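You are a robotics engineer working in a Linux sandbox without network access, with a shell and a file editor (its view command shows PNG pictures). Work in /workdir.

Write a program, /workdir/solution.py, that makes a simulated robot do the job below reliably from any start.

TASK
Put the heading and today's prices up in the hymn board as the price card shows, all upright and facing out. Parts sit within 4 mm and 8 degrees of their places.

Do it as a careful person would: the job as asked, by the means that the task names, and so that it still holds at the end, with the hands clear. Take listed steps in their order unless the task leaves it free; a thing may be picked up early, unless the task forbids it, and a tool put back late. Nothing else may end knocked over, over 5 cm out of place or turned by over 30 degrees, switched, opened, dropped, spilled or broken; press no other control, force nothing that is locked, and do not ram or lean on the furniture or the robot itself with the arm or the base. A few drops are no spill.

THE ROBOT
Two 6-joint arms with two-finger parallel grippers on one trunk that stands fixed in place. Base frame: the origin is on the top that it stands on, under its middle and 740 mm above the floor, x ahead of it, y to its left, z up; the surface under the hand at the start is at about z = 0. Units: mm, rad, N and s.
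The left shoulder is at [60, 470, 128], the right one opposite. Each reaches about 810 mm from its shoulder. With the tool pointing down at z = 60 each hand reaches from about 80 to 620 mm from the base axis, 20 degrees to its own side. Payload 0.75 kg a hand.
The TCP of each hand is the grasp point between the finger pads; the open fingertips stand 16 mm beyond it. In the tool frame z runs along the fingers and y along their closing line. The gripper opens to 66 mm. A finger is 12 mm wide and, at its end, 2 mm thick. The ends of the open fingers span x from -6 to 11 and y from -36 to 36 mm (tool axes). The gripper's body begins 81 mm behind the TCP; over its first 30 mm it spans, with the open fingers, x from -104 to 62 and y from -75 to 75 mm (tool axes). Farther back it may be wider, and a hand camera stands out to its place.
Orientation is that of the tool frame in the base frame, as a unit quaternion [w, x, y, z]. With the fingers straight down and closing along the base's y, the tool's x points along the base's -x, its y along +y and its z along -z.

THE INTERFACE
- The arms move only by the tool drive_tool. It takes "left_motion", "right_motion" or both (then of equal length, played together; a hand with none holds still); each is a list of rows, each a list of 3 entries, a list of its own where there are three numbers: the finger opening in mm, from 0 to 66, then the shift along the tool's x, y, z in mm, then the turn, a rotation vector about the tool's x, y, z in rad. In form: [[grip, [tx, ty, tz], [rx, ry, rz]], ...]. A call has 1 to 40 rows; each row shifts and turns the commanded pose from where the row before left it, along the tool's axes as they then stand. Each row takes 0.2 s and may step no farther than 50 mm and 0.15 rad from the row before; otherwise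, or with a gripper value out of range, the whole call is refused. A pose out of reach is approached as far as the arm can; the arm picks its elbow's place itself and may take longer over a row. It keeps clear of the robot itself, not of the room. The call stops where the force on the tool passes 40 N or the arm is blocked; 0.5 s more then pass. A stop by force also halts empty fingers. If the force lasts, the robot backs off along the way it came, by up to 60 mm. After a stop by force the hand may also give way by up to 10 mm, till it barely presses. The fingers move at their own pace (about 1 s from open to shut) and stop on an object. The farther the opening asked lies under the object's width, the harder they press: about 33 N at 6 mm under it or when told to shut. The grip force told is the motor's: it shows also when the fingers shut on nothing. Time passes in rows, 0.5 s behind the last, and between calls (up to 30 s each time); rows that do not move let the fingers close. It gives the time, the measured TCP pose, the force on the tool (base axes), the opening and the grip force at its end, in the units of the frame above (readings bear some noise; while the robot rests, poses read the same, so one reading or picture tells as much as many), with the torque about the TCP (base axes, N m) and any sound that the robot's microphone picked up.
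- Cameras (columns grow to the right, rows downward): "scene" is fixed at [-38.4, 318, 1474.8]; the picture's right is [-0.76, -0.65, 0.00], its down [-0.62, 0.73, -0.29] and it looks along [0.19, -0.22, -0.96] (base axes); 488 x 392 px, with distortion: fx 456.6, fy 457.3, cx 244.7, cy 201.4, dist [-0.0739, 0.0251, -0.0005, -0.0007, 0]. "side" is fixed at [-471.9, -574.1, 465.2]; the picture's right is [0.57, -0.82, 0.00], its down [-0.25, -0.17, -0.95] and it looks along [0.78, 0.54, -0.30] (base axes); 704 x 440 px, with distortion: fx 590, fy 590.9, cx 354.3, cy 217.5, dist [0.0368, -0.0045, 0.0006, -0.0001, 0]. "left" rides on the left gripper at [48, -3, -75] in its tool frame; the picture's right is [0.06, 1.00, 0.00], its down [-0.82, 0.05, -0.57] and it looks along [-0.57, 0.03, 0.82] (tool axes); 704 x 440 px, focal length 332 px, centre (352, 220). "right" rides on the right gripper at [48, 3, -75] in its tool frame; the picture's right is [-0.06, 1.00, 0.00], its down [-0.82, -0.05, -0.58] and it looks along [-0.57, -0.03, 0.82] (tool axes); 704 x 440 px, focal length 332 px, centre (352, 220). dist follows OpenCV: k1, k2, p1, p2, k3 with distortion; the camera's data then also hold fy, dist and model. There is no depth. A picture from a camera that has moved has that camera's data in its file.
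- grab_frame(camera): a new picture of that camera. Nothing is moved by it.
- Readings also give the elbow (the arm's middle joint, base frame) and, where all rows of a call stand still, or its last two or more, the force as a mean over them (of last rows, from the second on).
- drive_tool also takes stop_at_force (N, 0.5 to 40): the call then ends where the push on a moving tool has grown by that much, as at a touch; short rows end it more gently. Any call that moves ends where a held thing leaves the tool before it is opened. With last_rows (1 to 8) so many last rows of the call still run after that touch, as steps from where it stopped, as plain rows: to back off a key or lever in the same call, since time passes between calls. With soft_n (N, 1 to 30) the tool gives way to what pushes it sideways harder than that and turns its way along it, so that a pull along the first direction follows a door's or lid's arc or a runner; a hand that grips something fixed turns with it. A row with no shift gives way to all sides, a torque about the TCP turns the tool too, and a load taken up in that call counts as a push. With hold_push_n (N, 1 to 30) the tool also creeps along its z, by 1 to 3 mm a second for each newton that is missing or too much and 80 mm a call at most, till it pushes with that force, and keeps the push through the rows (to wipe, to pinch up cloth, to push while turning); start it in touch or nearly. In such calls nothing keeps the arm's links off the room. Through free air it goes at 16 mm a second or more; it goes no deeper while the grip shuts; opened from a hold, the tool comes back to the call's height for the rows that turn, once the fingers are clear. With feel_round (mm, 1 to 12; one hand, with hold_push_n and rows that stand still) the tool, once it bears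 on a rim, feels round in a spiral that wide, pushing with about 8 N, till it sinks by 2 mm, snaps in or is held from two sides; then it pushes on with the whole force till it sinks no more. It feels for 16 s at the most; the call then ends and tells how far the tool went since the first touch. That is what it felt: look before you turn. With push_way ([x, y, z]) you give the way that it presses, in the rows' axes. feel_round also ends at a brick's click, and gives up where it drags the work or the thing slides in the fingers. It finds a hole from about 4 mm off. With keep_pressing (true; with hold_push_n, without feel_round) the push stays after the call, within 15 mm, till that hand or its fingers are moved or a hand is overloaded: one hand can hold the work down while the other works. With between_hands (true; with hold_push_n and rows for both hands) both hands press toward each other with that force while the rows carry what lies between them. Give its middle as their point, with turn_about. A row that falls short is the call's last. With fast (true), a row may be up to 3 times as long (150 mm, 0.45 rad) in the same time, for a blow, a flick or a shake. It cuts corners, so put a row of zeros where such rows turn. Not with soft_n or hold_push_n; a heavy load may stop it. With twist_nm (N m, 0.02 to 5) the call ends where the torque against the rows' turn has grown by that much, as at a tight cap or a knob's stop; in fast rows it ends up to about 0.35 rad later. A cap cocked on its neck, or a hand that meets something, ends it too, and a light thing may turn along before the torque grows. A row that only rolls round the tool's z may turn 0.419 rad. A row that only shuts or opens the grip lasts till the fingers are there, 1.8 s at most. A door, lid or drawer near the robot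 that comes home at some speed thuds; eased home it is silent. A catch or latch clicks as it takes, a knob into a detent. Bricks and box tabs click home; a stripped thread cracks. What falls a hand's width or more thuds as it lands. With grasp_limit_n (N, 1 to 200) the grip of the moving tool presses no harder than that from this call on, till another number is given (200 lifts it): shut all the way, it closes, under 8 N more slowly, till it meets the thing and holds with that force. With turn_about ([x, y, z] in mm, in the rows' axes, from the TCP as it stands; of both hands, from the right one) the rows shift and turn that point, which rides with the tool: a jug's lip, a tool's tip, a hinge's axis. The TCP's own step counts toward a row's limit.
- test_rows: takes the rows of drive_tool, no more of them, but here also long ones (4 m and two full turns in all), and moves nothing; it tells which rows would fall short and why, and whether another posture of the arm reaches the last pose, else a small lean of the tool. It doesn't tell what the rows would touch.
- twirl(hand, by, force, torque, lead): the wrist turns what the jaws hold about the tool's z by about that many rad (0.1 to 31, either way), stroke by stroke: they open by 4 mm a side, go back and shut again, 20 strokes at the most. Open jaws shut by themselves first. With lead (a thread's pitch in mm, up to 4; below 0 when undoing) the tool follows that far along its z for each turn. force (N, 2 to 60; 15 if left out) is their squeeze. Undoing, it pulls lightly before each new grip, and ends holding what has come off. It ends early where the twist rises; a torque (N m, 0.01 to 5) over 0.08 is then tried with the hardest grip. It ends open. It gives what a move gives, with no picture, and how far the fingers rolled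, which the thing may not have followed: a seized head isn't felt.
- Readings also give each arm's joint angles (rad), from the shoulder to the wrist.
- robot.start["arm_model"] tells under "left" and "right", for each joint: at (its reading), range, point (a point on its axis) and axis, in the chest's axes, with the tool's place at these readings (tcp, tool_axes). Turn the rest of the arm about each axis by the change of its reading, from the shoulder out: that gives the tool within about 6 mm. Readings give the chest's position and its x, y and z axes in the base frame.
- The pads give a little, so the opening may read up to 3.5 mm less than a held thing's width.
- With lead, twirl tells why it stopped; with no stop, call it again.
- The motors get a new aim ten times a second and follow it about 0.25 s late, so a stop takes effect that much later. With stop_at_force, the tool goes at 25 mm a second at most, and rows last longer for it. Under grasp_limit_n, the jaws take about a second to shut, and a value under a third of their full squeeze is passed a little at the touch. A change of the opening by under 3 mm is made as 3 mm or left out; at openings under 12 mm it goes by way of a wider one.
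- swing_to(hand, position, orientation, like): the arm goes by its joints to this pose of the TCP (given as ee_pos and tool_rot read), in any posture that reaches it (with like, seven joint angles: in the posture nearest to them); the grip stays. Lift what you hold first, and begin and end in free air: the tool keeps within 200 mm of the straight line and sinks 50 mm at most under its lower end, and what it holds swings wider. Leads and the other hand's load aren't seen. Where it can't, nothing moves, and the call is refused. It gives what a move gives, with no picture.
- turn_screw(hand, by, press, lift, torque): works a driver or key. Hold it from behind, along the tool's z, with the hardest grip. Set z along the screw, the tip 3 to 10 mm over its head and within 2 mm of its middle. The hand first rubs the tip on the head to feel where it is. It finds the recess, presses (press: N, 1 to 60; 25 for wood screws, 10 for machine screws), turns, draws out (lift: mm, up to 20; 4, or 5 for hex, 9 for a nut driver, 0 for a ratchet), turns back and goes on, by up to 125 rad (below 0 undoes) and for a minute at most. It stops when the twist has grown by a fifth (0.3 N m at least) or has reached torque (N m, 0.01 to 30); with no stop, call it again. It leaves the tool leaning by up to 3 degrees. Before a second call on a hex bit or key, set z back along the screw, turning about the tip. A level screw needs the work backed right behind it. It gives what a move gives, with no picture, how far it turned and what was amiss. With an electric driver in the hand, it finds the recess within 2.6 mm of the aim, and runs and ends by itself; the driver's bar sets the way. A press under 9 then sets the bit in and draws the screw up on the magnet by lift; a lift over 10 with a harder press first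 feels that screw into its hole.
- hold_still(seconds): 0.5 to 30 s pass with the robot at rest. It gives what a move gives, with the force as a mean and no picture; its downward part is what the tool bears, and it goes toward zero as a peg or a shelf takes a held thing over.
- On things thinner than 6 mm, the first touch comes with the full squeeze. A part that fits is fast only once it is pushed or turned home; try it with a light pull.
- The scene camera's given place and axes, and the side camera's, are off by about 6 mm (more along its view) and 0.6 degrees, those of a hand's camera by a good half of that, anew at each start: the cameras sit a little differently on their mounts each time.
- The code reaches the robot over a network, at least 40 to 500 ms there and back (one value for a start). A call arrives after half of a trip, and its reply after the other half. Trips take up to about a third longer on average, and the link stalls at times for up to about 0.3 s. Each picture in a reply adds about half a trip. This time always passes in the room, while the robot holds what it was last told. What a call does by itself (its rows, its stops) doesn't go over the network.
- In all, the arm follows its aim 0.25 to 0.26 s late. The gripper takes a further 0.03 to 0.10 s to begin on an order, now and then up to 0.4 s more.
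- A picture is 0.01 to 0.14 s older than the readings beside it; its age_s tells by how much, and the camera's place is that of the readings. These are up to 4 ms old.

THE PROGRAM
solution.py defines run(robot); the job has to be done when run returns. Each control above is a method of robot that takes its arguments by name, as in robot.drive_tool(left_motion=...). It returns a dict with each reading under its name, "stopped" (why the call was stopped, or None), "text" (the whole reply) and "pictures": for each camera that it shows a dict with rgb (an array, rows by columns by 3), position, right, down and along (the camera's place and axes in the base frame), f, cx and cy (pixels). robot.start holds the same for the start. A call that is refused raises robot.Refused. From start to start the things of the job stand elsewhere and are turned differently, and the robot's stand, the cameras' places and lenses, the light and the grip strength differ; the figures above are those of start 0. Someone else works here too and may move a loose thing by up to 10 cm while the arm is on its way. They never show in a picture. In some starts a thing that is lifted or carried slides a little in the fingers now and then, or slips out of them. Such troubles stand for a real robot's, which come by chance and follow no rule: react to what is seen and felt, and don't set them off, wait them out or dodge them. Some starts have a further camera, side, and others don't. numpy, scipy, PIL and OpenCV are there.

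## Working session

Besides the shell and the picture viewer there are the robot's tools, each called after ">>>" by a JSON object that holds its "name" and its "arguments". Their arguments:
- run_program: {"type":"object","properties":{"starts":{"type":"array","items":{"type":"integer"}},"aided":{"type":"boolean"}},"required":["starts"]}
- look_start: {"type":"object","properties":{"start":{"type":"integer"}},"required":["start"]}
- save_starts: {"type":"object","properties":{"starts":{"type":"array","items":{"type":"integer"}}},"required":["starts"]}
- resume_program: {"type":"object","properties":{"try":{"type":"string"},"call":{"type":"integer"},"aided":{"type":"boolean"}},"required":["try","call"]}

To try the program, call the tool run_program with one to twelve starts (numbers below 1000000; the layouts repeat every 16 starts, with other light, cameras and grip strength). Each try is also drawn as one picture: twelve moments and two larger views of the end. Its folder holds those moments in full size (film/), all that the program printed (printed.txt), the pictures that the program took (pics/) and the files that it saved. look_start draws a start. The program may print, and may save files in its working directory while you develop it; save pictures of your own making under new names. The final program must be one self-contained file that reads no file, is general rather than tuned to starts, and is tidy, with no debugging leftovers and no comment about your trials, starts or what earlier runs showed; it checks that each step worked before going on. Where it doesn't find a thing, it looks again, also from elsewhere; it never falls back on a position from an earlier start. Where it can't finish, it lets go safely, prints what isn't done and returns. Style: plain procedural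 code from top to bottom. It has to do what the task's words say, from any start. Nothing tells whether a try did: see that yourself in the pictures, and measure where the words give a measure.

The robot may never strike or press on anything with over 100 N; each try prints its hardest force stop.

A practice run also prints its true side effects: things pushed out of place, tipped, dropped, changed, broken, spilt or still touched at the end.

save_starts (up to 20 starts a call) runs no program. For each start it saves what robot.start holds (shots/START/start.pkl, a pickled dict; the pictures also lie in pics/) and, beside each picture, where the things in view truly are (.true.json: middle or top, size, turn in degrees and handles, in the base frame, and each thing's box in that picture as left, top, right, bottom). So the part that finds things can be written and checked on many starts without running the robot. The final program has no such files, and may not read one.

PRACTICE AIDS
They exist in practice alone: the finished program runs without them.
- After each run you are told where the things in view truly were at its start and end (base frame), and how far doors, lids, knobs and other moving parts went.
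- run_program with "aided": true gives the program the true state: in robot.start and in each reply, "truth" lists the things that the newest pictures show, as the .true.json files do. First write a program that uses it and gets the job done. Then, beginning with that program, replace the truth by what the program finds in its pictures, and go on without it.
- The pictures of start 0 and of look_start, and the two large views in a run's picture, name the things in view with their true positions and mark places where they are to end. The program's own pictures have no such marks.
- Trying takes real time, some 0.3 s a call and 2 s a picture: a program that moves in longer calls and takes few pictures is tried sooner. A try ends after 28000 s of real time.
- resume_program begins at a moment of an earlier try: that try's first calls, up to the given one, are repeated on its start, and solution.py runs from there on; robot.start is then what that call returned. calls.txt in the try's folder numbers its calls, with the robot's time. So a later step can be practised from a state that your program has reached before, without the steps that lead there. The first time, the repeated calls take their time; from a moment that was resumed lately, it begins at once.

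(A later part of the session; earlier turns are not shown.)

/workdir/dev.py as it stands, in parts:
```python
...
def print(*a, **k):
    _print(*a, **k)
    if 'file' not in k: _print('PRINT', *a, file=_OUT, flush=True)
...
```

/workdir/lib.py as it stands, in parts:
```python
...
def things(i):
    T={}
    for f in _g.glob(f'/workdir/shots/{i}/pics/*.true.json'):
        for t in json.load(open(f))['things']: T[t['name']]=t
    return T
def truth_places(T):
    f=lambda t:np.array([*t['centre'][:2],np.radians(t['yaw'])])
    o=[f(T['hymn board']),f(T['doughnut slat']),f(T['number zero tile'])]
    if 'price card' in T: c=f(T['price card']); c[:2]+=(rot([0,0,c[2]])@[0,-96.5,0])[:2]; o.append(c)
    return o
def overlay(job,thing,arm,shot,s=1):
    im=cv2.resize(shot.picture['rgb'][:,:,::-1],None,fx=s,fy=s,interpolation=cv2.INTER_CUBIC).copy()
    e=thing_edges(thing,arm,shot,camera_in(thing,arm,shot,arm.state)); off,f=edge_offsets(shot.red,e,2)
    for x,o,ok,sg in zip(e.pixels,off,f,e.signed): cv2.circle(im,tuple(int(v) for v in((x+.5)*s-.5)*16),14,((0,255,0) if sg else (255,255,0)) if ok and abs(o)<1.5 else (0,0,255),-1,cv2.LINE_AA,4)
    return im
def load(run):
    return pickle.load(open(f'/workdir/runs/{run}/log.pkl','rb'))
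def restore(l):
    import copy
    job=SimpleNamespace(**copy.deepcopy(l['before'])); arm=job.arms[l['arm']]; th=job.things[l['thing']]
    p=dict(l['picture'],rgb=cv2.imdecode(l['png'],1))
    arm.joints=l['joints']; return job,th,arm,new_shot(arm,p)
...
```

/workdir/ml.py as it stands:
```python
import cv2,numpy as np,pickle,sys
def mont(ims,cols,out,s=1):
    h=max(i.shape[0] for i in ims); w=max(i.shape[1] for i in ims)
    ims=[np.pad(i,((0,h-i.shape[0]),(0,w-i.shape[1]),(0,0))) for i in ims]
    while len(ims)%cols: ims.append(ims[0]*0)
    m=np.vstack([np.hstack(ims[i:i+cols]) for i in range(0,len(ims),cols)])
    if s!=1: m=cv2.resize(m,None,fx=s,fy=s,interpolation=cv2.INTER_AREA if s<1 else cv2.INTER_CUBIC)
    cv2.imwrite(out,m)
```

View /workdir/runs/011_start5/film.png

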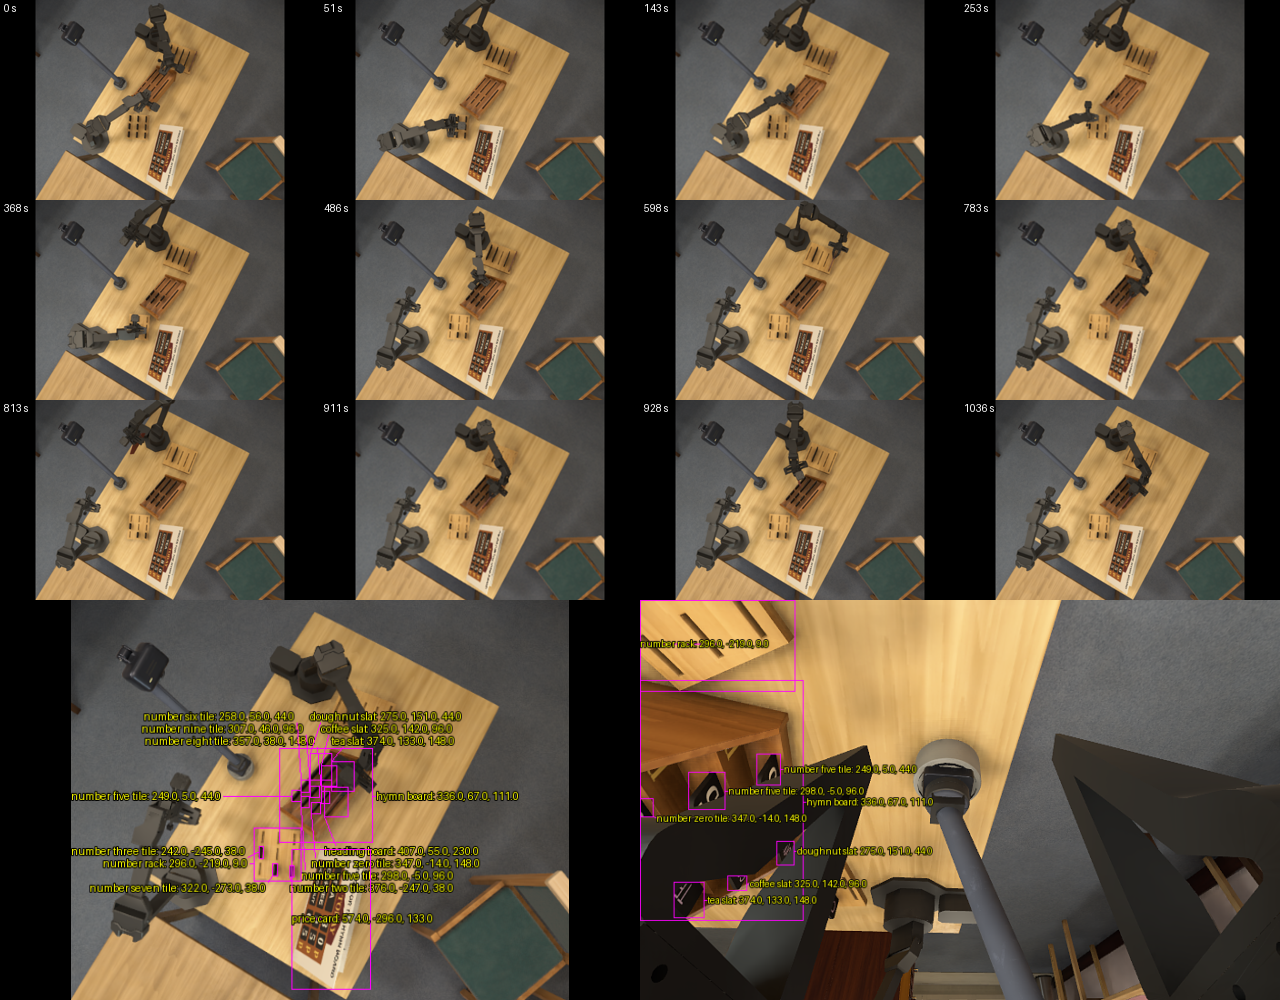

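```bash
cd /workdir && cat runs/011_start5/printed.txt; tail -150 runs/011_start5/dev.txt | cut -c1-190
```

```text
place: it doesn't go into its slot; looking again
place: it doesn't go into its slot; looking again
place: it doesn't go into its slot; looking again
 line 1228, in persist
    return step(job, arm, *arguments)
  File "solution.py", line 1207, in place
    raise Trouble("it doesn't go into its slot")
<run_path>.Trouble: it doesn't go into its slot

    drive left 1 miss mm [-0.1 -0.8 -1.8] mrad [ 0.4  6.4 -4.1  2.2  5.1 -1.6] way [-1 -1  1  1 -1 -1] F [ 8.9 -8.1  2. ] op 4.8 call 474
    drive left 1 miss mm [ 0.1  0.1 -0.1] mrad [-0.3 -0.7  1.7  0.1 -1.6 -0.3] way [-1 -1  1  1 -1 -1] F [ 9.2 -6.3  2.8] op 4.8 call 475
    drive left 6 miss mm [1.2 0.6 9.3] mrad [-4.9 -8.9 -9.2 10.1  1.5 11.9] way [-1  1  1  1 -1 -1] F [ 2.6  0.7 11.2] op 4.8 call 476
   NOTE corner [5.4 1.4 1.1] [ 4.7  3.4 15.7] F [-1.2  2.4 11.2]
    drive left 6 miss mm [-2.5 -1.6  8.2] mrad [  5.8 -14.1  -1.8  -0.4  -5.7  -1.9] way [-1 -1  1 -1  1 -1] F [ 7.5 -8.   5.5] op 4.8 call 477
   NOTE end [0.5 0.7 0.6] [ 0.  -0.1 13.8] F [6.5 8.9 5.5]
    drive left 11 miss mm [-1.5 -2.2  8.8] mrad [ 2.  -8.5 -7.8 11.7 -1.2 -8.5] way [ 1  1 -1 -1  1  1] F [-5.6  5.   3.6] op 4.8 call 478
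   NOTE upright [ 1.6  1.8 -0.6] [1.6 0.6 2.4] F [-3.9 -6.4  3.6]
    drive left 8 miss mm [-0.5 -0.5 15.6] mrad [ -2.9 -17.8 -11.8  15.6   1.5  -1.9] way [ 1  1  1 -1 -1 -1] F [ 1.4  2.1 15.3] op 4.8 call 479
   NOTE down [ 2.4  2.  -1.5] [2.3 2.1 3. ] F [-2.3  1.  15.3]
    drive left 7 miss mm [-0.7  0.2 -2.1] mrad [ 2.7 -2.1  7.4 -6.8 -4.1 -8.9] way [ 1  1 -1 -1  1  1] F [-7.4  6.2 -4.1] op 4.8 call 480
    drive left 4 miss mm [-1.  -0.1 -1.2] mrad [ 1.8  0.3  2.2 -1.6  2.1 -1.8] way [-1 -1  1  1  1 -1] F [ 8.3 -6.1  2.2] op 4.8 call 481
  held#110 False share 0.21 n 14 [0.2 0.1 2. ] [-0.2 -0.7  0. ] HELD heading board true-est [ -1.9   1.  -13.4] yaw -1 tilt 1
  track#111 left hymn board 0 True share 0.97 n 159 sur 0.2 at [-50.2  50.8 305.8] jump [ 0.  -0.  -0.2] [-0.  0.  0.]
    HELD heading board true-est [ -1.9   1.  -13.1] yaw -1 tilt 1
    drive left 3 miss mm [-0.7 -0.1 -0.9] mrad [ 1.3 -0.1  2.  -1.3  0.5 -0.2] way [ 1  1 -1  1 -1 -1] F [-6.9  4.7 -3.9] op 4.8 call 483
  track#112 left hymn board 0 True share 0.98 n 126 sur 0.3 at [  0.5  71.8 270. ] jump [ 0.4  0.  -0.1] [ 0. -0. -0.]
    HELD heading board true-est [ -0.1   0.7 -13.4] yaw 0 tilt 3
    drive left 1 miss mm [ 1.1 -0.6 -2.5] mrad [-0.7  2.6  5.5  3.7 -8.3 -9.1] way [-1  1  1  1 -1 -1] F [ 2.4 -1.3  2.7] op 4.8 call 485
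    drive left 1 miss mm [1.  0.  1.9] mrad [-1.2  0.5 -6.2 -0.3  1.1  2.7] way [-1 -1  1  1 -1 -1] F [ 9.8 -7.2  2.4] op 4.8 call 486
    drive left 1 miss mm [1.  0.3 1.7] mrad [-1.8 -0.7 -3.4  0.7 -0.3  2.1] way [ 1 -1  1  1 -1 -1] F [ 5.2 -4.2 -0.2] op 4.8 call 487
    drive left 1 miss mm [0.8 0.5 0. ] mrad [-1.3 -1.9  3.2 -0.5 -4.6 -2.3] way [ 1  1  1  1 -1 -1] F [1.7 1.3 2.4] op 4.8 call 488
    drive left 1 miss mm [ 0.9  0.3 -0.1] mrad [-1.   0.1 -0.2 -1.6 -2.1 -0.3] way [ 1  1 -1  1  1  1] F [-6.6  5.8 -3.5] op 4.8 call 489
    drive left 1 miss mm [ 0.8  0.2 -0.1] mrad [-1.  -0.9  2.2  0.2 -4.4 -3.8] way [ 1  1 -1  1  1  1] F [-5.   4.6 -3.5] op 4.8 call 490
    drive left 1 miss mm [0.8 0.1 0. ] mrad [-0.8 -0.7  1.5  0.  -4.1 -3.3] way [ 1  1 -1  1  1  1] F [-4.   4.  -1.5] op 4.8 call 491
    drive left 6 miss mm [ 1.  -1.1  8.6] mrad [-3.5 -5.4 -9.5 16.8 -1.7 -2. ] way [ 1  1  1  1 -1 -1] F [ 3.3 -0.7 10.5] op 4.8 call 492
   NOTE corner [ 7.5  0.4 -0.1] [ 6.8  0.9 15.5] F [ 0.1  3.4 10.5]
    drive left 6 miss mm [-1.8 -2.1  7.9] mrad [  5.6 -11.2  -4.7   0.6  -6.1  -4. ] way [-1 -1  1 -1  1 -1] F [ 6.2 -7.5  1.9] op 4.8 call 493
   NOTE end [ 1.  -0.8  0.2] [ 0.4 -1.7 13.6] F [6.2 7.5 1.9]
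    drive left 11 miss mm [-0.4 -2.6  8.6] mrad [  3.   -5.7 -13.1   5.8  -2.   -0.9] way [ 1  1 -1 -1  1  1] F [-4.7  3.2  0.5] op 4.8 call 494
   NOTE upright [ 1.6  0.1 -0.6] [ 1.6 -0.3  1.8] F [-2.3 -5.2  0.5]
    drive left 8 miss mm [ 0.4 -1.  15.1] mrad [ -0.6 -17.9 -12.2   7.8  -5.5   1.2] way [ 1  1  1 -1 -1 -1] F [ 1.8  1.6 12.4] op 4.8 call 495
   NOTE down [ 2.4  0.7 -1.6] [2.3 1.6 2.1] F [-1.9  1.5 12.4]
    drive left 7 miss mm [-2.6 -1.2 -1.7] mrad [ 5.4  1.9  0.1 -2.9  5.2 -2.2] way [ 1  1 -1 -1  1  1] F [-7.7  6.8 -4. ] op 4.8 call 496
PRINT place: it doesn't go into its slot; looking again
scene slat rack None 0.11 0.18 call 497
    drive left 29 miss mm [0.2 2.7 0.1] mrad [ 4.9 -7.8  5.  -4.3  4.2  5. ] way [ 1 -1  1 -1  1  1] F [ 0.4 -4.6  2.2] op 4.8 call 498
    drive left 15 miss mm [ 1.7 -0.7 -0.7] mrad [-2.2  3.7 -1.3 -1.8 -3.7 -0.3] way [-1  1 -1 -1 -1  1] F [-3.8  5.3 -4.4] op 4.8 call 501
  track#113 left hymn board 60 True share 0.95 n 437 sur 0.3 at [-51.2 -81.8 271.6] jump [-1.  -0.2  0.6] [-0.1 -0.   0.3]
    HELD heading board true-est [ -3.5  -5.6 -13.5] yaw 1 tilt 25
    drive left 19 miss mm [-2.5 -1.4 -0.4] mrad [ 5.8  1.3 -2.4 -2.3  5.6 -3.7] way [-1  1 -1  1  1 -1] F [-5.6  2.5 -3.4] op 4.8 call 504
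  held#114 False share 0.28 n 19 [-0.   0.2  0.3] [-0.2 -0.3  0.1] HELD heading board true-est [  1.6   0.8 -15.5] yaw -0 tilt 2
  track#115 left hymn board 0 True share 0.97 n 154 sur 0.4 at [-48.2  49.6 306.8] jump [ 0.2 -0.2 -0.4] [0. 0. 0.]
    HELD heading board true-est [  1.4   1.  -15.1] yaw -0 tilt 2
    drive left 3 miss mm [-1.2  0.3  1. ] mrad [ 1.2 -4.7  3.8 -0.8 -0.5  1.5] way [ 1  1 -1  1 -1 -1] F [-6.4  5.6 -2.6] op 4.8 call 506
  track#116 left hymn board 0 True share 0.99 n 131 sur 0.6 at [  0.   73.  271.4] jump [ 0.6  0.2 -0.1] [ 0.   0.  -0.1]
    HELD heading board true-est [  1.1   0.6 -14.8] yaw -1 tilt 5
    drive left 1 miss mm [ 0.6  1.3 -2.9] mrad [-2.7 -0.1  9.1  1.4 -2.8 -8.5] way [-1  1  1  1 -1 -1] F [ 1.9 -2.   3.1] op 4.8 call 508
    drive left 1 miss mm [0.6 1.1 1.1] mrad [-2.3  0.3 -4.9 -2.1  6.2  2.2] way [ 1  1  1  1 -1 -1] F [ 1.5 -0.4  2.6] op 4.8 call 509
    drive left 1 miss mm [ 0.8  0.6 -0.4] mrad [-2.2 -0.   2.3  2.2 -1.5  0.1] way [ 1  1  1  1 -1 -1] F [ 4.1 -0.8  5.4] op 4.8 call 510
    drive left 1 miss mm [ 0.6  0.4 -0.1] mrad [-0.5  3.9 -8.1 -5.1  7.5  0.5] way [ 1  1 -1 -1  1 -1] F [-7.6  5.2 -3.9] op 4.8 call 511
    drive left 1 miss mm [ 0.4  0.4 -0. ] mrad [-0.5  3.6 -7.7 -4.4  7.9 -1.2] way [ 1 -1  1  1 -1 -1] F [ 4.7 -4.  -1.9] op 4.8 call 512
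    drive left 1 miss mm [ 0.3  0.4 -0. ] mrad [-0.7  3.5 -7.1 -3.2  7.9 -0.1] way [ 1 -1  1  1 -1  1] F [ 9.9 -5.8  1.5] op 4.8 call 513
    drive left 1 miss mm [-0.1 -0.   0.2] mrad [ 0.7 -1.5  1.5 -1.2 -1.9  2.9] way [ 1 -1  1  1 -1  1] F [ 9.2 -5.8  2.4] op 4.8 call 514
    drive left 6 miss mm [ 0.2 -0.6 10.3] mrad [ -1.9  -9.4 -11.2   9.8   1.1   4.9] way [ 1  1  1  1 -1 -1] F [ 2.3  1.9 10.8] op 4.8 call 515
   NOTE corner [6.8 0.6 2. ] [ 6.1  1.2 16.8] F [-2.3  1.9 10.8]
    drive left 7 miss mm [-2.7 -3.2 10.1] mrad [  7.2 -16.6   0.8   8.2 -14.6   2.8] way [-1 -1  1 -1  1 -1] F [ 6.9 -6.6  4.8] op 4.8 call 516
   NOTE end [ 2.9 -1.2  1.7] [ 2.2 -0.5 16.7] F [5.2 8.  4.8]
    drive left 12 miss mm [ 0.5  0.4 17. ] mrad [ -6.5 -23.6  -3.9  21.8  -8.3  -2.5] way [ 1  1 -1 -1  1  1] F [-5.8  7.   6.3] op 4.8 call 517
   NOTE upright [-0.3  1.1  6.3] [-0.4  2.8 12.1] F [-5.8 -7.   6.3]
    drive left 13 miss mm [ 0.7  1.7 24.2] mrad [ -9.4 -33.4  -9.3  23.6  -4.1   1.6] way [ 1  1  1 -1 -1 -1] F [-5.1  8.8 13.6] op 4.8 call 518
   NOTE down [0.9 1.2 5.9] [ 0.7  3.4 13. ] F [-7.7 -6.7 13.6]
    drive left 5 miss mm [ 0.2 -0.7 -0.1] mrad [ 0.2  2.6 -2.7  2.3  0.2 -9. ] way [ 1  1 -1 -1  1  1] F [-7.2  6.4 -3.8] op 4.8 call 519
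    drive left 4 miss mm [ 0.1  0.1 -1.2] mrad [-1.6 -2.8 10.1  4.9 -7.2 -4.1] way [-1 -1  1  1  1 -1] F [ 7.5 -5.5  3.8] op 4.8 call 520
  held#117 False share 0.31 n 21 [0.2 0.1 1.7] [-0.2 -0.5  0. ] HELD heading board true-est [  1.3   0.6 -15.4] yaw -1 tilt 3
  track#118 left hymn board 0 True share 0.97 n 156 sur 0.1 at [-50.6  51.7 306. ] jump [-0.   0.1 -0.1] [-0.  0.  0.]
    HELD heading board true-est [  1.3   0.5 -15.3] yaw -1 tilt 3
    drive left 3 miss mm [-1.2 -0.4  1.7] mrad [ 2.5 -0.6 -5.8 -3.2  5.5  5.9] way [ 1  1 -1  1 -1 -1] F [-6.3  5.6 -3.1] op 4.8 call 522
  track#119 left hymn board 0 True share 0.99 n 129 sur 0.5 at [  0.7  72.9 272.3] jump [ 0.4  0.2 -0.2] [ 0.  -0.  -0.1]
    HELD heading board true-est [  1.5   0.9 -14.7] yaw -1 tilt 6
    drive left 1 miss mm [ 0.1 -1.5 -2.5] mrad [ 1.7  3.1  4.6  3.7 -7.4 -5.7] way [-1  1  1  1 -1 -1] F [ 2.7 -2.6  2.7] op 4.8 call 524
    drive left 1 miss mm [ 0.4 -1.1  0.7] mrad [ 0.5  2.5 -4.6  2.5 -0.6 -2.4] way [-1 -1  1  1 -1 -1] F [ 6.9 -6.7  2.8] op 4.8 call 525
    drive left 1 miss mm [ 0.4 -0.9  0.8] mrad [-0.5  0.8 -0.8  6.2 -3.  -4.7] way [-1 -1  1 -1 -1  1] F [ 8.2 -5.9  2.4] op 4.8 call 526
    drive left 1 miss mm [0.2 1.2 0.2] mrad [-0.1 -6.9  8.6 -5.3 -7.6  0.5] way [-1 -1  1 -1  1  1] F [ 8.4 -6.5  2. ] op 4.8 call 527
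    drive left 1 miss mm [0.1 1.7 0.9] mrad [-2.7 -6.1  6.6  0.2 -1.9  1.1] way [-1  1 -1  1  1  1] F [-5.4  4.3 -2.3] op 4.8 call 528
    drive left 1 miss mm [ 0.6 -0.1  0.2] mrad [ -1.    5.5 -10.3  -1.4   8.7   3.3] way [ 1  1 -1  1  1 -1] F [-7.3  5.2 -2.3] op 4.8 call 529
    drive left 6 miss mm [-0.5 -0.8  9.6] mrad [ -1.   -8.1 -11.4   9.8   3.5  -2.3] way [ 1 -1  1  1 -1 -1] F [ 6.7 -4.1  5.9] op 4.8 call 530
   NOTE corner [7.1 0.8 1.4] [ 6.4  0.2 16. ] F [2.8 7.3 5.9]
    drive left 7 miss mm [-3.  -4.2  9.7] mrad [  8.5 -14.1  -1.   10.  -14.1  -5.4] way [-1 -1  1 -1  1 -1] F [ 3.2 -3.8  1.8] op 4.8 call 531
   NOTE end [ 3.9 -0.4  1.2] [ 3.3 -1.  16.3] F [3.1 3.9 1.8]
    drive left 12 miss mm [ 0.8  0.1 16.6] mrad [ -6.8 -17.1 -13.8  20.8   1.    1.1] way [ 1  1 -1 -1  1  1] F [-6.   8.   5.5] op 4.8 call 532
   NOTE upright [-0.1  1.4  6. ] [-0.2  2.5 11.5] F [-6.7 -7.4  5.5]
    drive left 12 miss mm [ 1.5  1.3 23.3] mrad [-10.4 -25.7 -19.2  24.    4.1   0.3] way [ 1  1  1 -1 -1 -1] F [-0.3  4.3 14.6] op 4.8 call 533
   NOTE down [1.1 2.3 5.2] [ 1.   3.6 12. ] F [-4.2 -1.1 14.6]
    drive left 5 miss mm [-1.7 -0.3  0.3] mrad [ 4.3 -4.3  3.5 -6.4 -1.5  5.4] way [ 1  1 -1 -1  1  1] F [-7.7  6.4 -4.1] op 4.8 call 534
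    drive left 4 miss mm [-1.2 -2.8  1.9] mrad [ 9.   0.7 -8.9 -8.4 -2.4  8.4] way [-1 -1  1  1  1 -1] F [ 7.6 -5.9  3.1] op 4.8 call 535
  held#120 False share 0.25 n 17 [0.2 0.1 1.7] [-0.3 -0.6  0. ] HELD heading board true-est [  0.4   0.5 -14.4] yaw -1 tilt 3
  track#121 left hymn board 0 True share 0.96 n 145 sur 0.2 at [-47.4  50.9 308.9] jump [ 0.  -0.1 -0.3] [-0.   0.1 -0. ]
    HELD heading board true-est [  0.5   0.6 -14.2] yaw -1 tilt 3
    drive left 3 miss mm [-3.  -1.3  1.6] mrad [ 5.2 -2.5 -1.4 -0.2  4.1  0.3] way [ 1  1 -1  1 -1 -1] F [-7.4  5.9 -3.3] op 4.8 call 537
  track#122 left hymn board 0 True share 0.99 n 129 sur 0.5 at [  1.9  72.7 272.9] jump [ 0.5 -0.   0.2] [ 0. -0. -0.]
    HELD heading board true-est [  1.4   0.3 -14.4] yaw -0 tilt 7
    drive left 2 miss mm [-1.1 -1.6  0.2] mrad [ 3.4  1.5 -2.3  1.3 -0.2 -1.3] way [-1  1  1  1 -1 -1] F [ 0.8 -1.5  1.7] op 4.8 call 539
    drive left 1 miss mm [-1.  -0.4  1.1] mrad [ 2.2 -3.5  1.9 -1.2 -2.2  4.3] way [-1 -1  1  1 -1 -1] F [ 8.4 -6.2  2.3] op 4.8 call 540
    drive left 1 miss mm [-0.8  0.9  1.9] mrad [-1.2 -2.4 -2.5  0.5  7.1 -0.4] way [-1  1 -1  1  1 -1] F [-7.9  4.7 -3.8] op 4.8 call 541
    drive left 1 miss mm [-0.9 -0.1  0.7] mrad [ 0.1 -2.5  3.3  4.2 -0.7 -0.7] way [ 1  1  1  1 -1 -1] F [-3.5  3.1 -0.2] op 4.8 call 542
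    drive left 1 miss mm [-0.7 -0.3  0.3] mrad [ 1.2 -0.5 -0.2 -0.1  1.   2.7] way [ 1  1 -1 -1 -1  1] F [-7.   5.4 -2.5] op 4.8 call 543
    drive left 1 miss mm [ 0.1 -0.7  0.3] mrad [ 1.5  2.4 -5.4 -2.5  1.7  4.6] way [-1  1 -1 -1 -1 -1] F [-2.4  1.   0.5] op 4.8 call 544
    drive left 6 miss mm [-1.3 -1.5  9.3] mrad [  1.  -13.7   0.5  13.7  -8.8  -3.9] way [-1 -1  1  1 -1 -1] F [ 3.1 -4.1  3.7] op 4.8 call 545
   NOTE corner [8.1 1.  0.7] [ 7.4  1.4 16. ] F [3.5 3.8 3.7]
    drive left 7 miss mm [-3.  -7.1  9.4] mrad [ 11.   -4.7 -11.3  17.1 -11.2  -4.1] way [-1  1  1 -1  1 -1] F [ 2.2 -4.6  8.8] op 4.8 call 546
   NOTE end [7.3 1.2 0.5] [ 6.5  0.1 16.6] F [4.1 3.  8.8]
    drive left 13 miss mm [-1.6 -2.3 16.3] mrad [ -1.  -19.6  -6.8  25.1  -6.8   3.3] way [ 1  1 -1 -1  1  1] F [-2.4  3.1  9. ] op 4.8 call 547
   NOTE upright [2.9 0.4 5.4] [ 2.8  1.7 11.6] F [-2.6 -2.9  9. ]
    drive left 12 miss mm [-0.5 -0.7 22.9] mrad [ -5.3 -27.5 -13.8  26.1  -2.6   1.6] way [ 1  1  1 -1 -1 -1] F [-1.1  6.1 15.5] op 5.0 call 548
   NOTE down [3.5 1.9 4.6] [ 3.4  3.3 11.8] F [-5.8 -2.2 15.5]
    drive left 5 miss mm [-0.2  0.6 -3.6] mrad [ 0.4 -0.2  9.9 -2.7 -4.1 -4.1] way [ 1  1 -1 -1  1  1] F [-7.7  6.3 -4.5] op 4.8 call 549
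    drive left 4 miss mm [ 3.9  0.4 -1. ] mrad [ -4.5  12.9 -17.1  -2.7   7.7  -0.5] way [-1 -1  1  1  1 -1] F [ 7.1 -5.9  3.8] op 4.8 call 550
  held#123 False share 0.27 n 19 [-0.   0.3  0. ] [-0.3 -0.2  0.1] HELD heading board true-est [  1.9   0.6 -14.6] yaw -1 tilt 7
  track#124 left hymn board 0 True share 0.96 n 162 sur 0.3 at [-51.4  55.5 306. ] jump [ 0.3 -0.1 -0.3] [-0.  0. -0.]
    HELD heading board true-est [  1.6   0.7 -14.3] yaw -1 tilt 7
    drive left 3 miss mm [ 0.2  1.  -1.3] mrad [ -1.   -4.2  10.2  -0.7  -6.5 -10. ] way [ 1  1 -1  1 -1 -1] F [-5.3  3.6 -2.1] op 4.8 call 552
  track#125 left hymn board 0 True share 0.88 n 132 sur 0.5 at [ -1.2  73.3 269.2] jump [-0.1  0.3  0.2] [ 0. -0.  0.]
    HELD heading board true-est [  0.3   0.8 -13.6] yaw -0 tilt 5
    drive left 1 miss mm [ 1.   0.5 -0.5] mrad [-1.2  0.5  0.2 -2.3 -1.3 -7.3] way [ 1  1  1  1 -1 -1] F [ 1.9 -0.8  3.2] op 4.8 call 554
    drive left 1 miss mm [0.4 0.2 1.2] mrad [-1.2 -3.9  4.2  3.1 -6.  -3.5] way [ 1 -1  1  1 -1 -1] F [ 9.5 -5.4  2.5] op 4.8 call 555
    drive left 1 miss mm [ 0.5  0.8 -0.6] mrad [-0.7 -4.7  8.8 -1.6 -8.6 -4.4] way [ 1  1 -1 -1  1  1] F [-2.5  2.8 -1.5] op 4.8 call 556
    drive left 1 miss mm [ 0.9  0.5 -1.2] mrad [-1.  -0.5  4.  -1.6 -4.9  0.1] way [ 1  1 -1  1  1  1] F [-5.6  5.4 -3.3] op 4.8 call 557
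    drive left 1 miss mm [ 1.1  0.3 -1.1] mrad [-1.2  2.  -0.3 -1.7 -1.4  3.8] way [ 1  1 -1  1  1  1] F [-6.6  4.5 -4.2] op 4.8 call 558
    drive left 1 miss mm [ 0.5 -0.2  2. ] mrad [ -0.5   2.4 -10.4  -1.4   6.4   1.9] way [ 1 -1 -1  1  1 -1] F [ 0.2  0.2 -4.9] op 4.8 call 559
    drive left 1 miss mm [ 0.4 -0.6  1.1] mrad [ 0.   2.  -6.   0.8  1.8 -3.2] way [ 1 -1  1  1 -1 -1] F [ 7.5 -4.4  0.4] op 4.8 call 560
    drive left 7 miss mm [-0.1 -0.1  8.9] mrad [ -0.5  -9.2 -10.5   2.2   2.2   3.5] way [ 1 -1  1  1 -1 -1] F [ 5.3 -2.5  5.2] op 4.8 call 561
   NOTE corner [ 5.9 -0.4  1.1] [ 5.3 -0.4 14.7] F [1.5 5.7 5.2]
    drive left 6 miss mm [-1.4 -1.7  9. ] mrad [  1.4 -11.7  -2.9  12.5  -5.1  -5.2] way [-1 -1  1  1  1 -1] F [ 3.3 -5.2  1.2] op 4.8 call 562
   NOTE end [ 1.2 -1.1  0.6] [ 0.5 -1.4 15.6] F [4.5 4.2 1.2]
    drive left 12 miss mm [ 0.2 -3.1  8.6] mrad [  1.   -5.3 -10.   14.7  -7.    2.8] way [ 1  1 -1 -1  1  1] F [-5.   5.   2.2] op 4.8 call 563
   NOTE upright [ 2.5 -0.2 -1.2] [2.4 0.7 2.6] F [-4.  -5.8  2.2]
    drive left 8 miss mm [ 1.3 -1.3 15.5] mrad [ -4.8 -12.8 -17.2  19.8  -0.2   2.4] way [ 1  1  1 -1 -1 -1] F [ 3.7  0.1 15. ] op 4.8 call 564
   NOTE down [ 3.1  0.8 -2. ] [3.  2.  3.3] F [-0.8  3.6 15. ]
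    drive left 7 miss mm [-2.8 -1.1 -1.5] mrad [ 5.8 -5.5 12.8 -1.7 -7.4  2.3] way [ 1  1 -1 -1  1  1] F [-7.7  5.6 -4.6] op 4.8 call 565
Traceback (most recent call last):
  File "solution.py", line 1354, in run
    _run(_Robot(robot))
    ~~~~^^^^^^^^^^^^^^^
  File "solution.py", line 1252, in run
    persist(place, job, arm, job.board, slot)
    ~~~~~~~^^^^^^^^^^^^^^^^^^^^^^^^^^^^^^^^^^
  File "solution.py", line 1228, in persist
    return step(job, arm, *arguments)
  File "solution.py", line 1207, in place
    raise Trouble("it doesn't go into its slot")
<run_path>.Trouble: it doesn't go into its slot

PRINT  line 1228, in persist
    return step(job, arm, *arguments)
  File "solution.py", line 1207, in place
    raise Trouble("it doesn't go into its slot")
<run_path>.Trouble: it doesn't go into its slot

cpu 72.313699672
```

```bash
cd /workdir && for s in 7 6 8; do echo "#### $s"; grep -E "NOTE|PLATE|held#" runs/011_start$s/dev.txt | cut -c1-150 | awk '/PLATE/{print; next} /held#/{print; next} {printf "%s %s %s %s %s %s %s %s %s | ", $2,$3,$4,$5,$6,$7,$8,$9,$10; if ($2=="down") print ""}' | sed 's/F \[[^|]*|/|/g; s/F  *|/|/g' ; done | cut -c1-220 | head -90; python - <<'E'
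from lib import *
for i in range(16):
    T=things(i); print(i,[ (np.round(p[:2]).astype(int).tolist(), round(np.degrees(p[2]))) for p in truth_places(T)])
E
```

```text
#### 7
== PLATE tile [-60.   0.] -> [ 25. -75.  12.] tilt 5 call 28
  held#11 True share 1.00 n 43 [-0.2  0.   0.2] [-0.  -0.1 -0. ] HELD number six tile true-est [-1.1  2.5  1. ] yaw 0 tilt 1
corner [-6.6 -1.3 -6. ] [-5.9 -1.3 1.4] | end [-1.2 -1.3 -8.1] [-0.6 -1.4 -0.7] | upright [-0.1 -1.3 -8.6] [-0.1 -1.3 -8. ] | down [ -0. -2.2 -14. ] [ -0. -2.2 | 
== PLATE tile [-60. -60.] -> [ 77. -75.  12.] tilt 10 call 55
  held#17 True share 0.99 n 41 [-0.4 -0.  -0.3] [-0.  -0.5 -0. ] HELD number five tile true-est [-0.8 -0.3  0.5] yaw 0 tilt 0
corner [-5.5 -1.2 -6.6] [-4.9 -0.9 0.9] | end [-1.1 -1.7 -6.3] [-0.3 -2. 1.5] | upright [-0. -1.6 -7.7] [-0. -1.9 -7.3] | down [ -1.5 -1. -13.3] [ -1.5 -1.2 -13.1] | 
== PLATE tile [ 60. -60.] -> [ 25. -25.  64.] tilt 20 call 89
  held#23 True share 0.77 n 35 [-0.4 -0.  -0.4] [-0.  -0.5 -0. ] HELD number nine tile true-est [0.1 0.7 1.3] yaw 0 tilt 0
corner [-5.5 0.9 -0.1] [-4.8 0.9 7.5] | end [-0.4 -1.3 -1.3] [ 0.3 -1.5 6.4] | upright [-0.1 -1.3 -5.6] [-0.1 -1.5 -4.9] | down [ -0.4 -1.6 -14.1] [ -0.4 -1.7 -14.1] | 
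== PLATE tile [ 0. 60.] -> [ 77. -25.  64.] tilt 0 call 118
  held#29 True share 1.00 n 43 [ 0.1 -0.   0.7] [-0.1 -0.3  0. ] HELD number five tile true-est [0.3 0.7 1.2] yaw -0 tilt 0
corner [-4.8 -1. -7.1] [-4.2 -1.4 0.1] | end [-0.7 -1.5 -5.7] [-0. -1.6 1.8] | upright [ 0.2 -1.6 -9.7] [ 0.2 -1.8 -9.6] | down [ -0. -0.9 -14.5] [ -0. -1. -14.5] | 
== PLATE tile [-60.  60.] -> [ 25.  25. 116.] tilt 30 call 144
  held#35 True share 0.99 n 37 [-0.8 -0.   0.2] [ 0.  -0.7  0. ] HELD number eight tile true-est [1.7 2.  0.9] yaw 0 tilt 0
corner [-6.3 -1.3 -6.5] [-5.6 -1.2 1. ] | end [-1.1 -1.4 -3.4] [-0.4 -1.2 4.3] | upright [-1.1 -2.1 -4.9] [-1.1 -2.2 -4.4] | down [ -1.1 -1.3 -13.8] [ -1.1 -1.4 -13.7] | 
== PLATE tile [0. 0.] -> [ 77.  25. 116.] tilt 20 call 177
  held#41 True share 0.98 n 37 [-0.1  0.   0. ] [-0.  -0.4 -0. ] HELD number zero tile true-est [1.5 1.2 1.3] yaw 0 tilt 0
corner [-5.5 -1.1 -6. ] [-4.9 -1.1 1.1] | end [-0.7 -1.6 -6.2] [ 0. -1.8 1.2] | upright [ 0.3 -1.1 -7.4] [ 0.3 -1.1 -7.2] | down [ -1.2 -1.2 -13.6] [ -1.2 -1.3 -13.4] | 
== PLATE slat [0. 0.] -> [-72. -75.  12.] tilt 0 call 225
  held#54 True share 1.00 n 42 [ 0.1 -0.2 -0.8] [-0.   0.3 -0.1] HELD doughnut slat true-est [ 1.5  3.2 -2.2] yaw -1 tilt 1
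corner [ 9.3 0.9 -3.3] [8.5 0.8 9.7] | end [ 2.2 0.6 -4.3] [1.6 0.6 8. ] | upright [ 1.1 0.8 -0.5] [1.1 0.8 2. ] | down [ 4.3 0.5 -2.9] [4.2 0.4 0.7] | 
  held#57 True share 1.00 n 43 [ 0.4 -0.1 -1.8] [-0.   1.3 -0. ] HELD doughnut slat true-est [0.3 0.8 0.7] yaw -0 tilt 2
corner [ 8.6 0.8 -4. ] [8. 0.8 7.8] | end [ 2.6 0.5 -3.6] [1.9 0.3 9.2] | upright [ 2.2 0.4 -1.7] [2.2 0.2 1.1] | down [ 4. 0.6 -3. ] [3.9 0.3 0.1] | 
  held#60 True share 1.00 n 44 [ 0.4 -0.  -2. ] [-0.   1.4 -0. ] HELD doughnut slat true-est [-0.2  1.1  1.2] yaw 0 tilt 2
corner [ 8.3 1.4 -4.4] [7.8 1.3 7.2] | end [-0.5 0.7 -4.8] [-1.1 0.7 6.6] | upright [ 1. 1. -1.] [1. 1.3 1.3] | down [ 3.9 0.8 -2.4] [3.8 1.1 1.1] | 
  held#63 True share 0.83 n 40 [ 0.4  0.  -1.4] [ 0.   1.5 -0. ] HELD doughnut slat true-est [0.9 1.2 1. ] yaw -0 tilt 1
corner [ 8.5 0.1 -4. ] [7.9 0.3 7.6] | end [ 2.2 -1.6 -6.3] [ 1.5 -1.5 6.2] | upright [ 1.8 -1.5 -7.6] [ 1.8 -1.7 -6.3] | down [ 0.8 -1.6 -13.2] [ 0.8 -1.8 -12.8] | 
== PLATE slat [   0. -100.] -> [-72. -25.  64.] tilt 0 call 290
  held#69 True share 0.68 n 38 [ 0.2 -0.2 -1.2] [-0.   0.3 -0.1] HELD coffee slat true-est [ 0.6  1.  -2.1] yaw -0 tilt 0
corner [ 8.8 0.7 -3.5] [8.1 1.5 8.7] | end [ 2.3 0.8 -4. ] [1.6 1. 9.2] | upright [ 0.8 1.2 -0.2] [0.8 1.5 2.5] | down [ 2.2 1.4 -1.5] [2.1 1.7 1.9] | 
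  held#72 True share 0.70 n 40 [ 0.6 -0.1 -0.9] [-0.   1.4  0. ] HELD coffee slat true-est [ 1.3  0.7 -0.2] yaw 0 tilt 2
corner [ 8.4 0.5 -4.1] [7.8 0.2 8. ] | end [ 1.6 1.4 -4.3] [1. 0.8 7.9] | upright [ 1.5 0.8 -0.6] [1.5 1.2 2.1] | down [ 2.9 1.1 -2. ] [2.9 1.2 1.7] | 
  held#75 True share 0.67 n 38 [ 0.5  0.  -1.4] [ 0.   1.5 -0.1] HELD coffee slat true-est [ 1.6  0.8 -0.2] yaw -0 tilt 2
corner [10.1 1.1 -3.6] [9.3 0.7 9.4] | end [ 2.2 2.1 -3.7] [1.5 2. 9.1] | upright [ 1.7 2.6 -0.6] [1.6 3.7 2.6] | down [ 2.8 3.4 -0.7] [2.7 4.1 2.8] | 
  held#78 True share 0.79 n 38 [-0.6  0.1 -2.3] [ 0.  -0.3  0.1] HELD coffee slat true-est [ 1.   0.9 -1.9] yaw -0 tilt 1
corner [ 6.7 -1.5 -5.7] [ 6.2 -1.6 5.4] | end [ 0.8 -1.3 -7.4] [ 0.3 -1.5 3.6] | upright [ 0.4 -1.3 -8.2] [ 0.4 -1.3 -7.8] | down [ 0.9 -1.5 -11.4] [ 0.9 -1.5 -10.8] | 
== PLATE slat [ 0. 50.] -> [-72.  25. 116.] tilt 0 call 356
  held#84 True share 0.68 n 38 [ 0.2 -0.2 -1.2] [-0.   0.2 -0.1] HELD tea slat true-est [ 1.8  1.  -2.4] yaw -0 tilt 1
corner [ 5.2 -1.6 -8.7] [ 4.8 -1.7 1.2] | end [-0.1 -1.1 -7.3] [-0.5 -1.6 3.3] | upright [ -0.4 -1.1 -10.1] [-0.4 -1.4 -9.8] | down [ 1. -1.2 -12.9] [ 1. -1.5 -12.3] | 
== PLATE heading [  0. 100.] -> [  0.  75. 168.] tilt 5 call 383
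  held#90 True share 0.82 n 53 [-0.  -0.2 -0.4] [-0.1 -0.  -0.1] HELD heading board true-est [ 1.7  2.2 -1.2] yaw -1 tilt 1
corner [7.1 0.5 0.5] [ 6.4 0.2 15.7] | end [ 0.4 -0.1 -0.9] [-0.3 -0.4 14.2] | upright [-0.1 -1. -5.4] [-0.1 -2. -4.6] | down [ 0.5 -0.8 -6.1] [ 0.5 -1.6 -4.1] | 
  held#93 False share 0.32 n 31 [ 0.3  0.1 -1.4] [-0.   0.7 -0. ] HELD heading board true-est [0.8 0.7 0.1] yaw 0 tilt 5
corner [ 6. 0.3 -4.4] [5.4 0.6 9.7] | end [-0.6 -1.1 -5.7] [-1.1 -1.5 6.9] | upright [-0.1 -1.4 -5.6] [-0.1 -1.5 -4.5] | down [ 1.2 -1.3 -6.8] [ 1.2 -1.5 -4. | 
  held#96 True share 0.67 n 46 [0.8 0.  0.5] [-0.  5.  0.] HELD heading board true-est [3.6 1.2 0.5] yaw -0 tilt 6
corner [ 6.8 0.9 -3.6] [ 6.2 0.5 11.2] | end [ 0.6 -2.3 -7.4] [ 0. -3. 6.5] | upright [ 0.3 -1.2 -8.1] [ 0.3 -2.4 -7.1] | down [ -0.9 -1.3 -13.3] [ -0.9 -1.2 -13.1] | 
#### 6
== PLATE tile [-60.   0.] -> [ 25. -75.  12.] tilt 0 call 28
  held#11 True share 1.00 n 34 [-0.  -0.   0.7] [ 0.1  0.  -0. ] HELD number six tile true-est [-1.   0.1  0.8] yaw -0 tilt 0
corner [-6.6 -0.5 -4.8] [-6. -0.4 2.5] | end [-0.4 -0.3 -6.8] [ 0.2 -0.2 0.7] | upright [ 0.4 -0.9 -8. ] [ 0.4 -0.9 | down [ -0.4 -0.3 -13.1] [ -0.4 -0.4 -13. | 
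== PLATE tile [-60. -60.] -> [ 77. -75.  12.] tilt 0 call 57
  held#17 True share 1.00 n 32 [ 0.  -0.   0.4] [ 0.1 -0.1 -0. ] HELD number five tile true-est [0.  0.  1.5] yaw 0 tilt 0
corner [-6.1 -0.5 -5.3] [-5.5 -0.7 2.3] | end [-0.7 -0.7 -6.7] [ 0. -1. 0.8] | upright [ 0.5 -0.6 -7. ] [ 0.5 -0.6 | down [ -1. -0.8 -14.2] [ -1. -0.8 -14.5] | 
== PLATE tile [ 60. -60.] -> [ 25. -25.  64.] tilt 5 call 84
  held#23 True share 0.97 n 30 [ 0.1 -0.1 -0.1] [ 0.1  0.3 -0. ] HELD number nine tile true-est [-0.1 -0.   0.9] yaw 0 tilt 0
corner [-5.2 -0.7 -5.6] [-4.6 -1. 1.6] | end [-0.8 -0.3 -6.2] [-0.1 -0.4 1.5] | upright [ 0.5 -0.9 -5.7] [ 0.5 -1. -5.7] | down [ -0.9 -0.9 -13.9] [ -0.9 -0.6 -13.9] | 
== PLATE tile [ 0. 60.] -> [ 77. -25.  64.] tilt 0 call 111
  held#29 True share 0.99 n 32 [ 0.2 -0.   0.4] [ 0.1  0.1 -0. ] HELD number five tile true-est [-0.1  1.4  0.4] yaw 0 tilt 0
corner [-5.5 -0.1 -5.7] [-4.9 -0.1 1.6] | end [-0.9 -0.2 -7.4] [-0.3 -0.3 0. ] | upright [ 0.5 -0.7 -6.9] [ 0.5 -0.8 -6.7] | down [ -1.2 -0.6 -14.9] [ -1.2 -0.6 -14.8] | 
== PLATE tile [-60.  60.] -> [ 25.  25. 116.] tilt 25 call 138
  held#35 True share 0.96 n 34 [-0.4 -0.1  0. ] [ 0.1 -0.1 -0.1] HELD number eight tile true-est [ 0.1  1.9 -0.2] yaw -0 tilt 0
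corner [-5.5 -0.3 -4.6] [-4.8 -0.3 2.6] | end [-0. -0.2 -4.3] [ 0.6 -0.4 3.3] | upright [ 0.4 -0.5 -7. ] [ 0.4 -0.7 | down [ -0.2 -0.6 -13.6] [ -0.2 -0.8 -13.6] | 
== PLATE tile [0. 0.] -> [ 77.  25. 116.] tilt 5 call 169
  held#41 True share 0.97 n 31 [-0.2 -0.   0.1] [ 0.1 -0.  -0. ] HELD number zero tile true-est [0.1 2.2 0.4] yaw 0 tilt 1
corner [-5.4 -0.6 -6.5] [-4.8 -0.4 0.8] | end [-0.3 -0.6 -5.6] [ 0.4 -0.7 1.8] | upright [ 0.5 -0.5 -6.8] [ 0.5 -0.4 -6.6] | down [ -0.9 -0.3 -13.7] [ -0.9 -0.3 -13.6] | 
== PLATE slat [0. 0.] -> [-72. -75.  12.] tilt 0 call 217
  held#54 True share 0.95 n 43 [-0.7 -0.3  0.3] [-0.  -1.  -0.2] HELD doughnut slat true-est [-2.1  0.3 -0.7] yaw 0 tilt 0
corner [ 3.9 0.2 -6.8] [3.4 0.6 3.7] | end [ 1.4 0. -6. ] [0.8 0. 5.8] | upright [ 1.1 -0.4 -8.2] [ 1.1 -0.7 -7. | down [ 1.3 -0.1 -14.3] [ 1.3 -0. -13.1] | 
== PLATE slat [   0. -100.] -> [-72. -25.  64.] tilt 0 call 259
  held#62 True share 0.88 n 38 [-0.6 -0.2  0.2] [ 0.  -1.1 -0.2] HELD coffee slat true-est [ 0.3  0.6 -0.3] yaw 0 tilt 0
corner [ 5.8 -0.3 -6.6] [ 5.3 -0. 4. | end [ 1.7 -0.7 -7.1] [ 1.2 -1.4 4.2] | upright [ 1.4 -0.8 -7.1] [ 1.4 -1.4 -5.3] | down [ 1.4 -0.6 -14.3] [ 1.4 -1.2 -12.9] | 
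== PLATE slat [ 0. 50.] -> [-72.  25. 116.] tilt 0 call 290
  held#68 True share 0.95 n 43 [-0.8 -0.3 -0. ] [-0.  -0.8 -0.1] HELD tea slat true-est [-0.7  0.3 -0.3] yaw 0 tilt 0
corner [ 4.5 0.1 -5.7] [4.1 0.1 4.2] | end [ 1.8 -0.9 -5.5] [ 1.3 -1.2 5.6] | upright [ 1.3 -0.4 -8.7] [ 1.3 -0.7 -7.5] | down [ 1.4 -0.5 -13.8] [ 1.4 -0.6 -13.3] | 
== PLATE heading [  0. 100.] -> [  0.  75. 168.] tilt 30 call 318
  held#74 True share 0.66 n 15 [-0.2  0.1 -1.1] [-0.1 -0.2  0.1] HELD heading board true-est [ 0.5 -0.4 -1.5] yaw 1 tilt 0
corner [ 5.4 0.5 -5.5] [5. 0.5 6.5] | end [-0.9 0.3 -6.7] [-1.3 -0.5 5.3] | upright [-1.7 -0.8 -6.7] [-1.7 -1. -5.9] | down [ -0. 0.6 -12.3] [ -0. 0.5 -10.9] | 
#### 8
== PLATE tile [-60.   0.] -> [ 25. -75.  12.] tilt 0 call 28
  held#11 True share 1.00 n 43 [-0.7 -0.   0.2] [ 0.1 -0.3  0. ] HELD number six tile true-est [0.8 1.5 0.2] yaw 1 tilt 0
corner [-5. 0. -5.7] [-4.4 -0.1 1.6] | end [-1.5 -0.3 -5.3] [-0.8 -0.6 2.3] | upright [-0.8 0. -7.1] [-0.8 0. -6.6] | down [ -0.8 -0.9 -13.5] [ -0.8 -0.8 -13.3] | 
== PLATE tile [-60. -60.] -> [ 77. -75.  12.] tilt 0 call 63
  held#17 True share 1.00 n 43 [-0.9 -0.1  0.7] [ 0.1 -0.4  0. ] HELD number five tile true-est [1.1 0.8 0.8] yaw 1 tilt 0
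corner [-4.8 0.1 -6.4] [-4.2 0.2 1.1] | end [-1.6 -0.2 -5.3] [-0.9 -0.4 2.6] | upright [-0.7 -0.6 -5.7] [-0.7 -0.5 -5.5] | down [ -0.8 -0.9 -14.6] [ -0.8 -1.2 -14.5] | 
== PLATE tile [ 60. -60.] -> [ 25. -25.  64.] tilt 0 call 89
  held#23 True share 1.00 n 43 [-0.6 -0.   0.2] [ 0.1 -0.6 -0. ] HELD number nine tile true-est [0.8 1.4 0.7] yaw -0 tilt 1
corner [-4.5 -0.7 -7.1] [-3.9 -0.6 0.2] | end [-1.6 -1.1 -7.7] [-0.9 -1.2 -0.1] | upright [-0.5 -1.1 -8.8] [-0.5 -1.2 -8.3] | down [ -1.6 0. -14.2] [ -1.6 0. -14.1] | 
== PLATE tile [ 0. 60.] -> [ 77. -25.  64.] tilt 0 call 115
  held#29 True share 0.90 n 32 [ 1.1  0.1 -2.4] [ 0.1  3.4 -0. ] HELD number five tile true-est [-2.9  2.  -2.5] yaw 0 tilt 0
0 [([247, 48], -90), ([332, 380], -116), ([254, -272], -75), ([454, -280], -108)]
1 [([253, -49], -94), ([278, 241], -89), ([302, -354], -91)]
2 [([264, 45], -91), ([425, 355], -90), ([279, -258], -67)]
3 [([338, 60], -88), ([307, 370], -107), ([295, -252], -68)]
4 [([325, 55], -86), ([282, 351], -92), ([234, -265], -115), ([481, -287], -87)]
5 [([243, 95], -99), ([308, 420], -83), ([291, -222], -64)]
6 [([286, 38], -87), ([429, 340], -81), ([210, -256], -74), ([431, -216], -97)]
7 [([188, 108], -83), ([309, 426], -77), ([206, -201], -113), ([429, -310], -77)]
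8 [([309, -59], -94), ([283, 268], -89), ([281, -361], -83), ([501, -453], -87)]
9 [([258, 55], -94), ([305, 375], -104), ([203, -250], -102), ([450, -302], -95)]
10 [([283, -64], -91), ([208, 251], -89), ([272, -346], -84), ([414, -378], -93)]
11 [([330, 52], -81), ([313, 374], -103), ([192, -257], -80)]
12 [([282, -44], -84), ([342, 286], -110), ([318, -370], -73)]
13 [([282, 50], -95), ([334, 347], -98), ([331, -278], -83)]
14 [([249, -3], -92), ([278, 308], -72), ([244, -312], -56), ([496, -338], -89)]
15 [([297, 59], -85), ([352, 380], -81), ([336, -275], -82)]
```

```bash
cd /workdir && cat > t_v.py <<'E'
from lib import *
ims=[]
for run,ks in (('011_start7',[25,71]),('011_start6',[25,64])):
    L=load(run)
    for k in ks:
        job,th,arm,shot=restore(L[k]); arm.state=L[k]['state']
        raw=np.uint8(255*(shot.picture['rgb'][:,:,::-1]/255)**.7)
        ims+= [raw[:330,130:574].copy(), overlay(job,th,arm,shot)[:330,130:574].copy()]
mont(ims,2,'v/m.png',1.3)
E
python t_v.py; grep -E "track#(25|71) " runs/011_start7/dev.txt; grep -E "track#(25|64) " runs/011_start6/dev.txt
```

```text
  track#25 right hymn board 0 True share 0.99 n 199 sur 1.2 at [ 29.4 -22.4 147.5] jump [-0.1 -0.2  0.2] [0.1 0.  0. ]
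  track#71 left hymn board 0 True share 0.99 n 185 sur 1.0 at [-72.3 -20.8 149. ] jump [0.  0.5 0.3] [-0. -0. -0.]
  track#25 right hymn board 0 True share 0.99 n 215 sur 0.8 at [ 32.4 -21.3 144.3] jump [-0.   0.   0.4] [ 0.1 -0.   0. ]
  track#64 left hymn board 0 True share 0.92 n 160 sur 1.4 at [-73.2 -23.9 150.4] jump [-0.2  0.2  0.6] [-0.  0. -0.]
```

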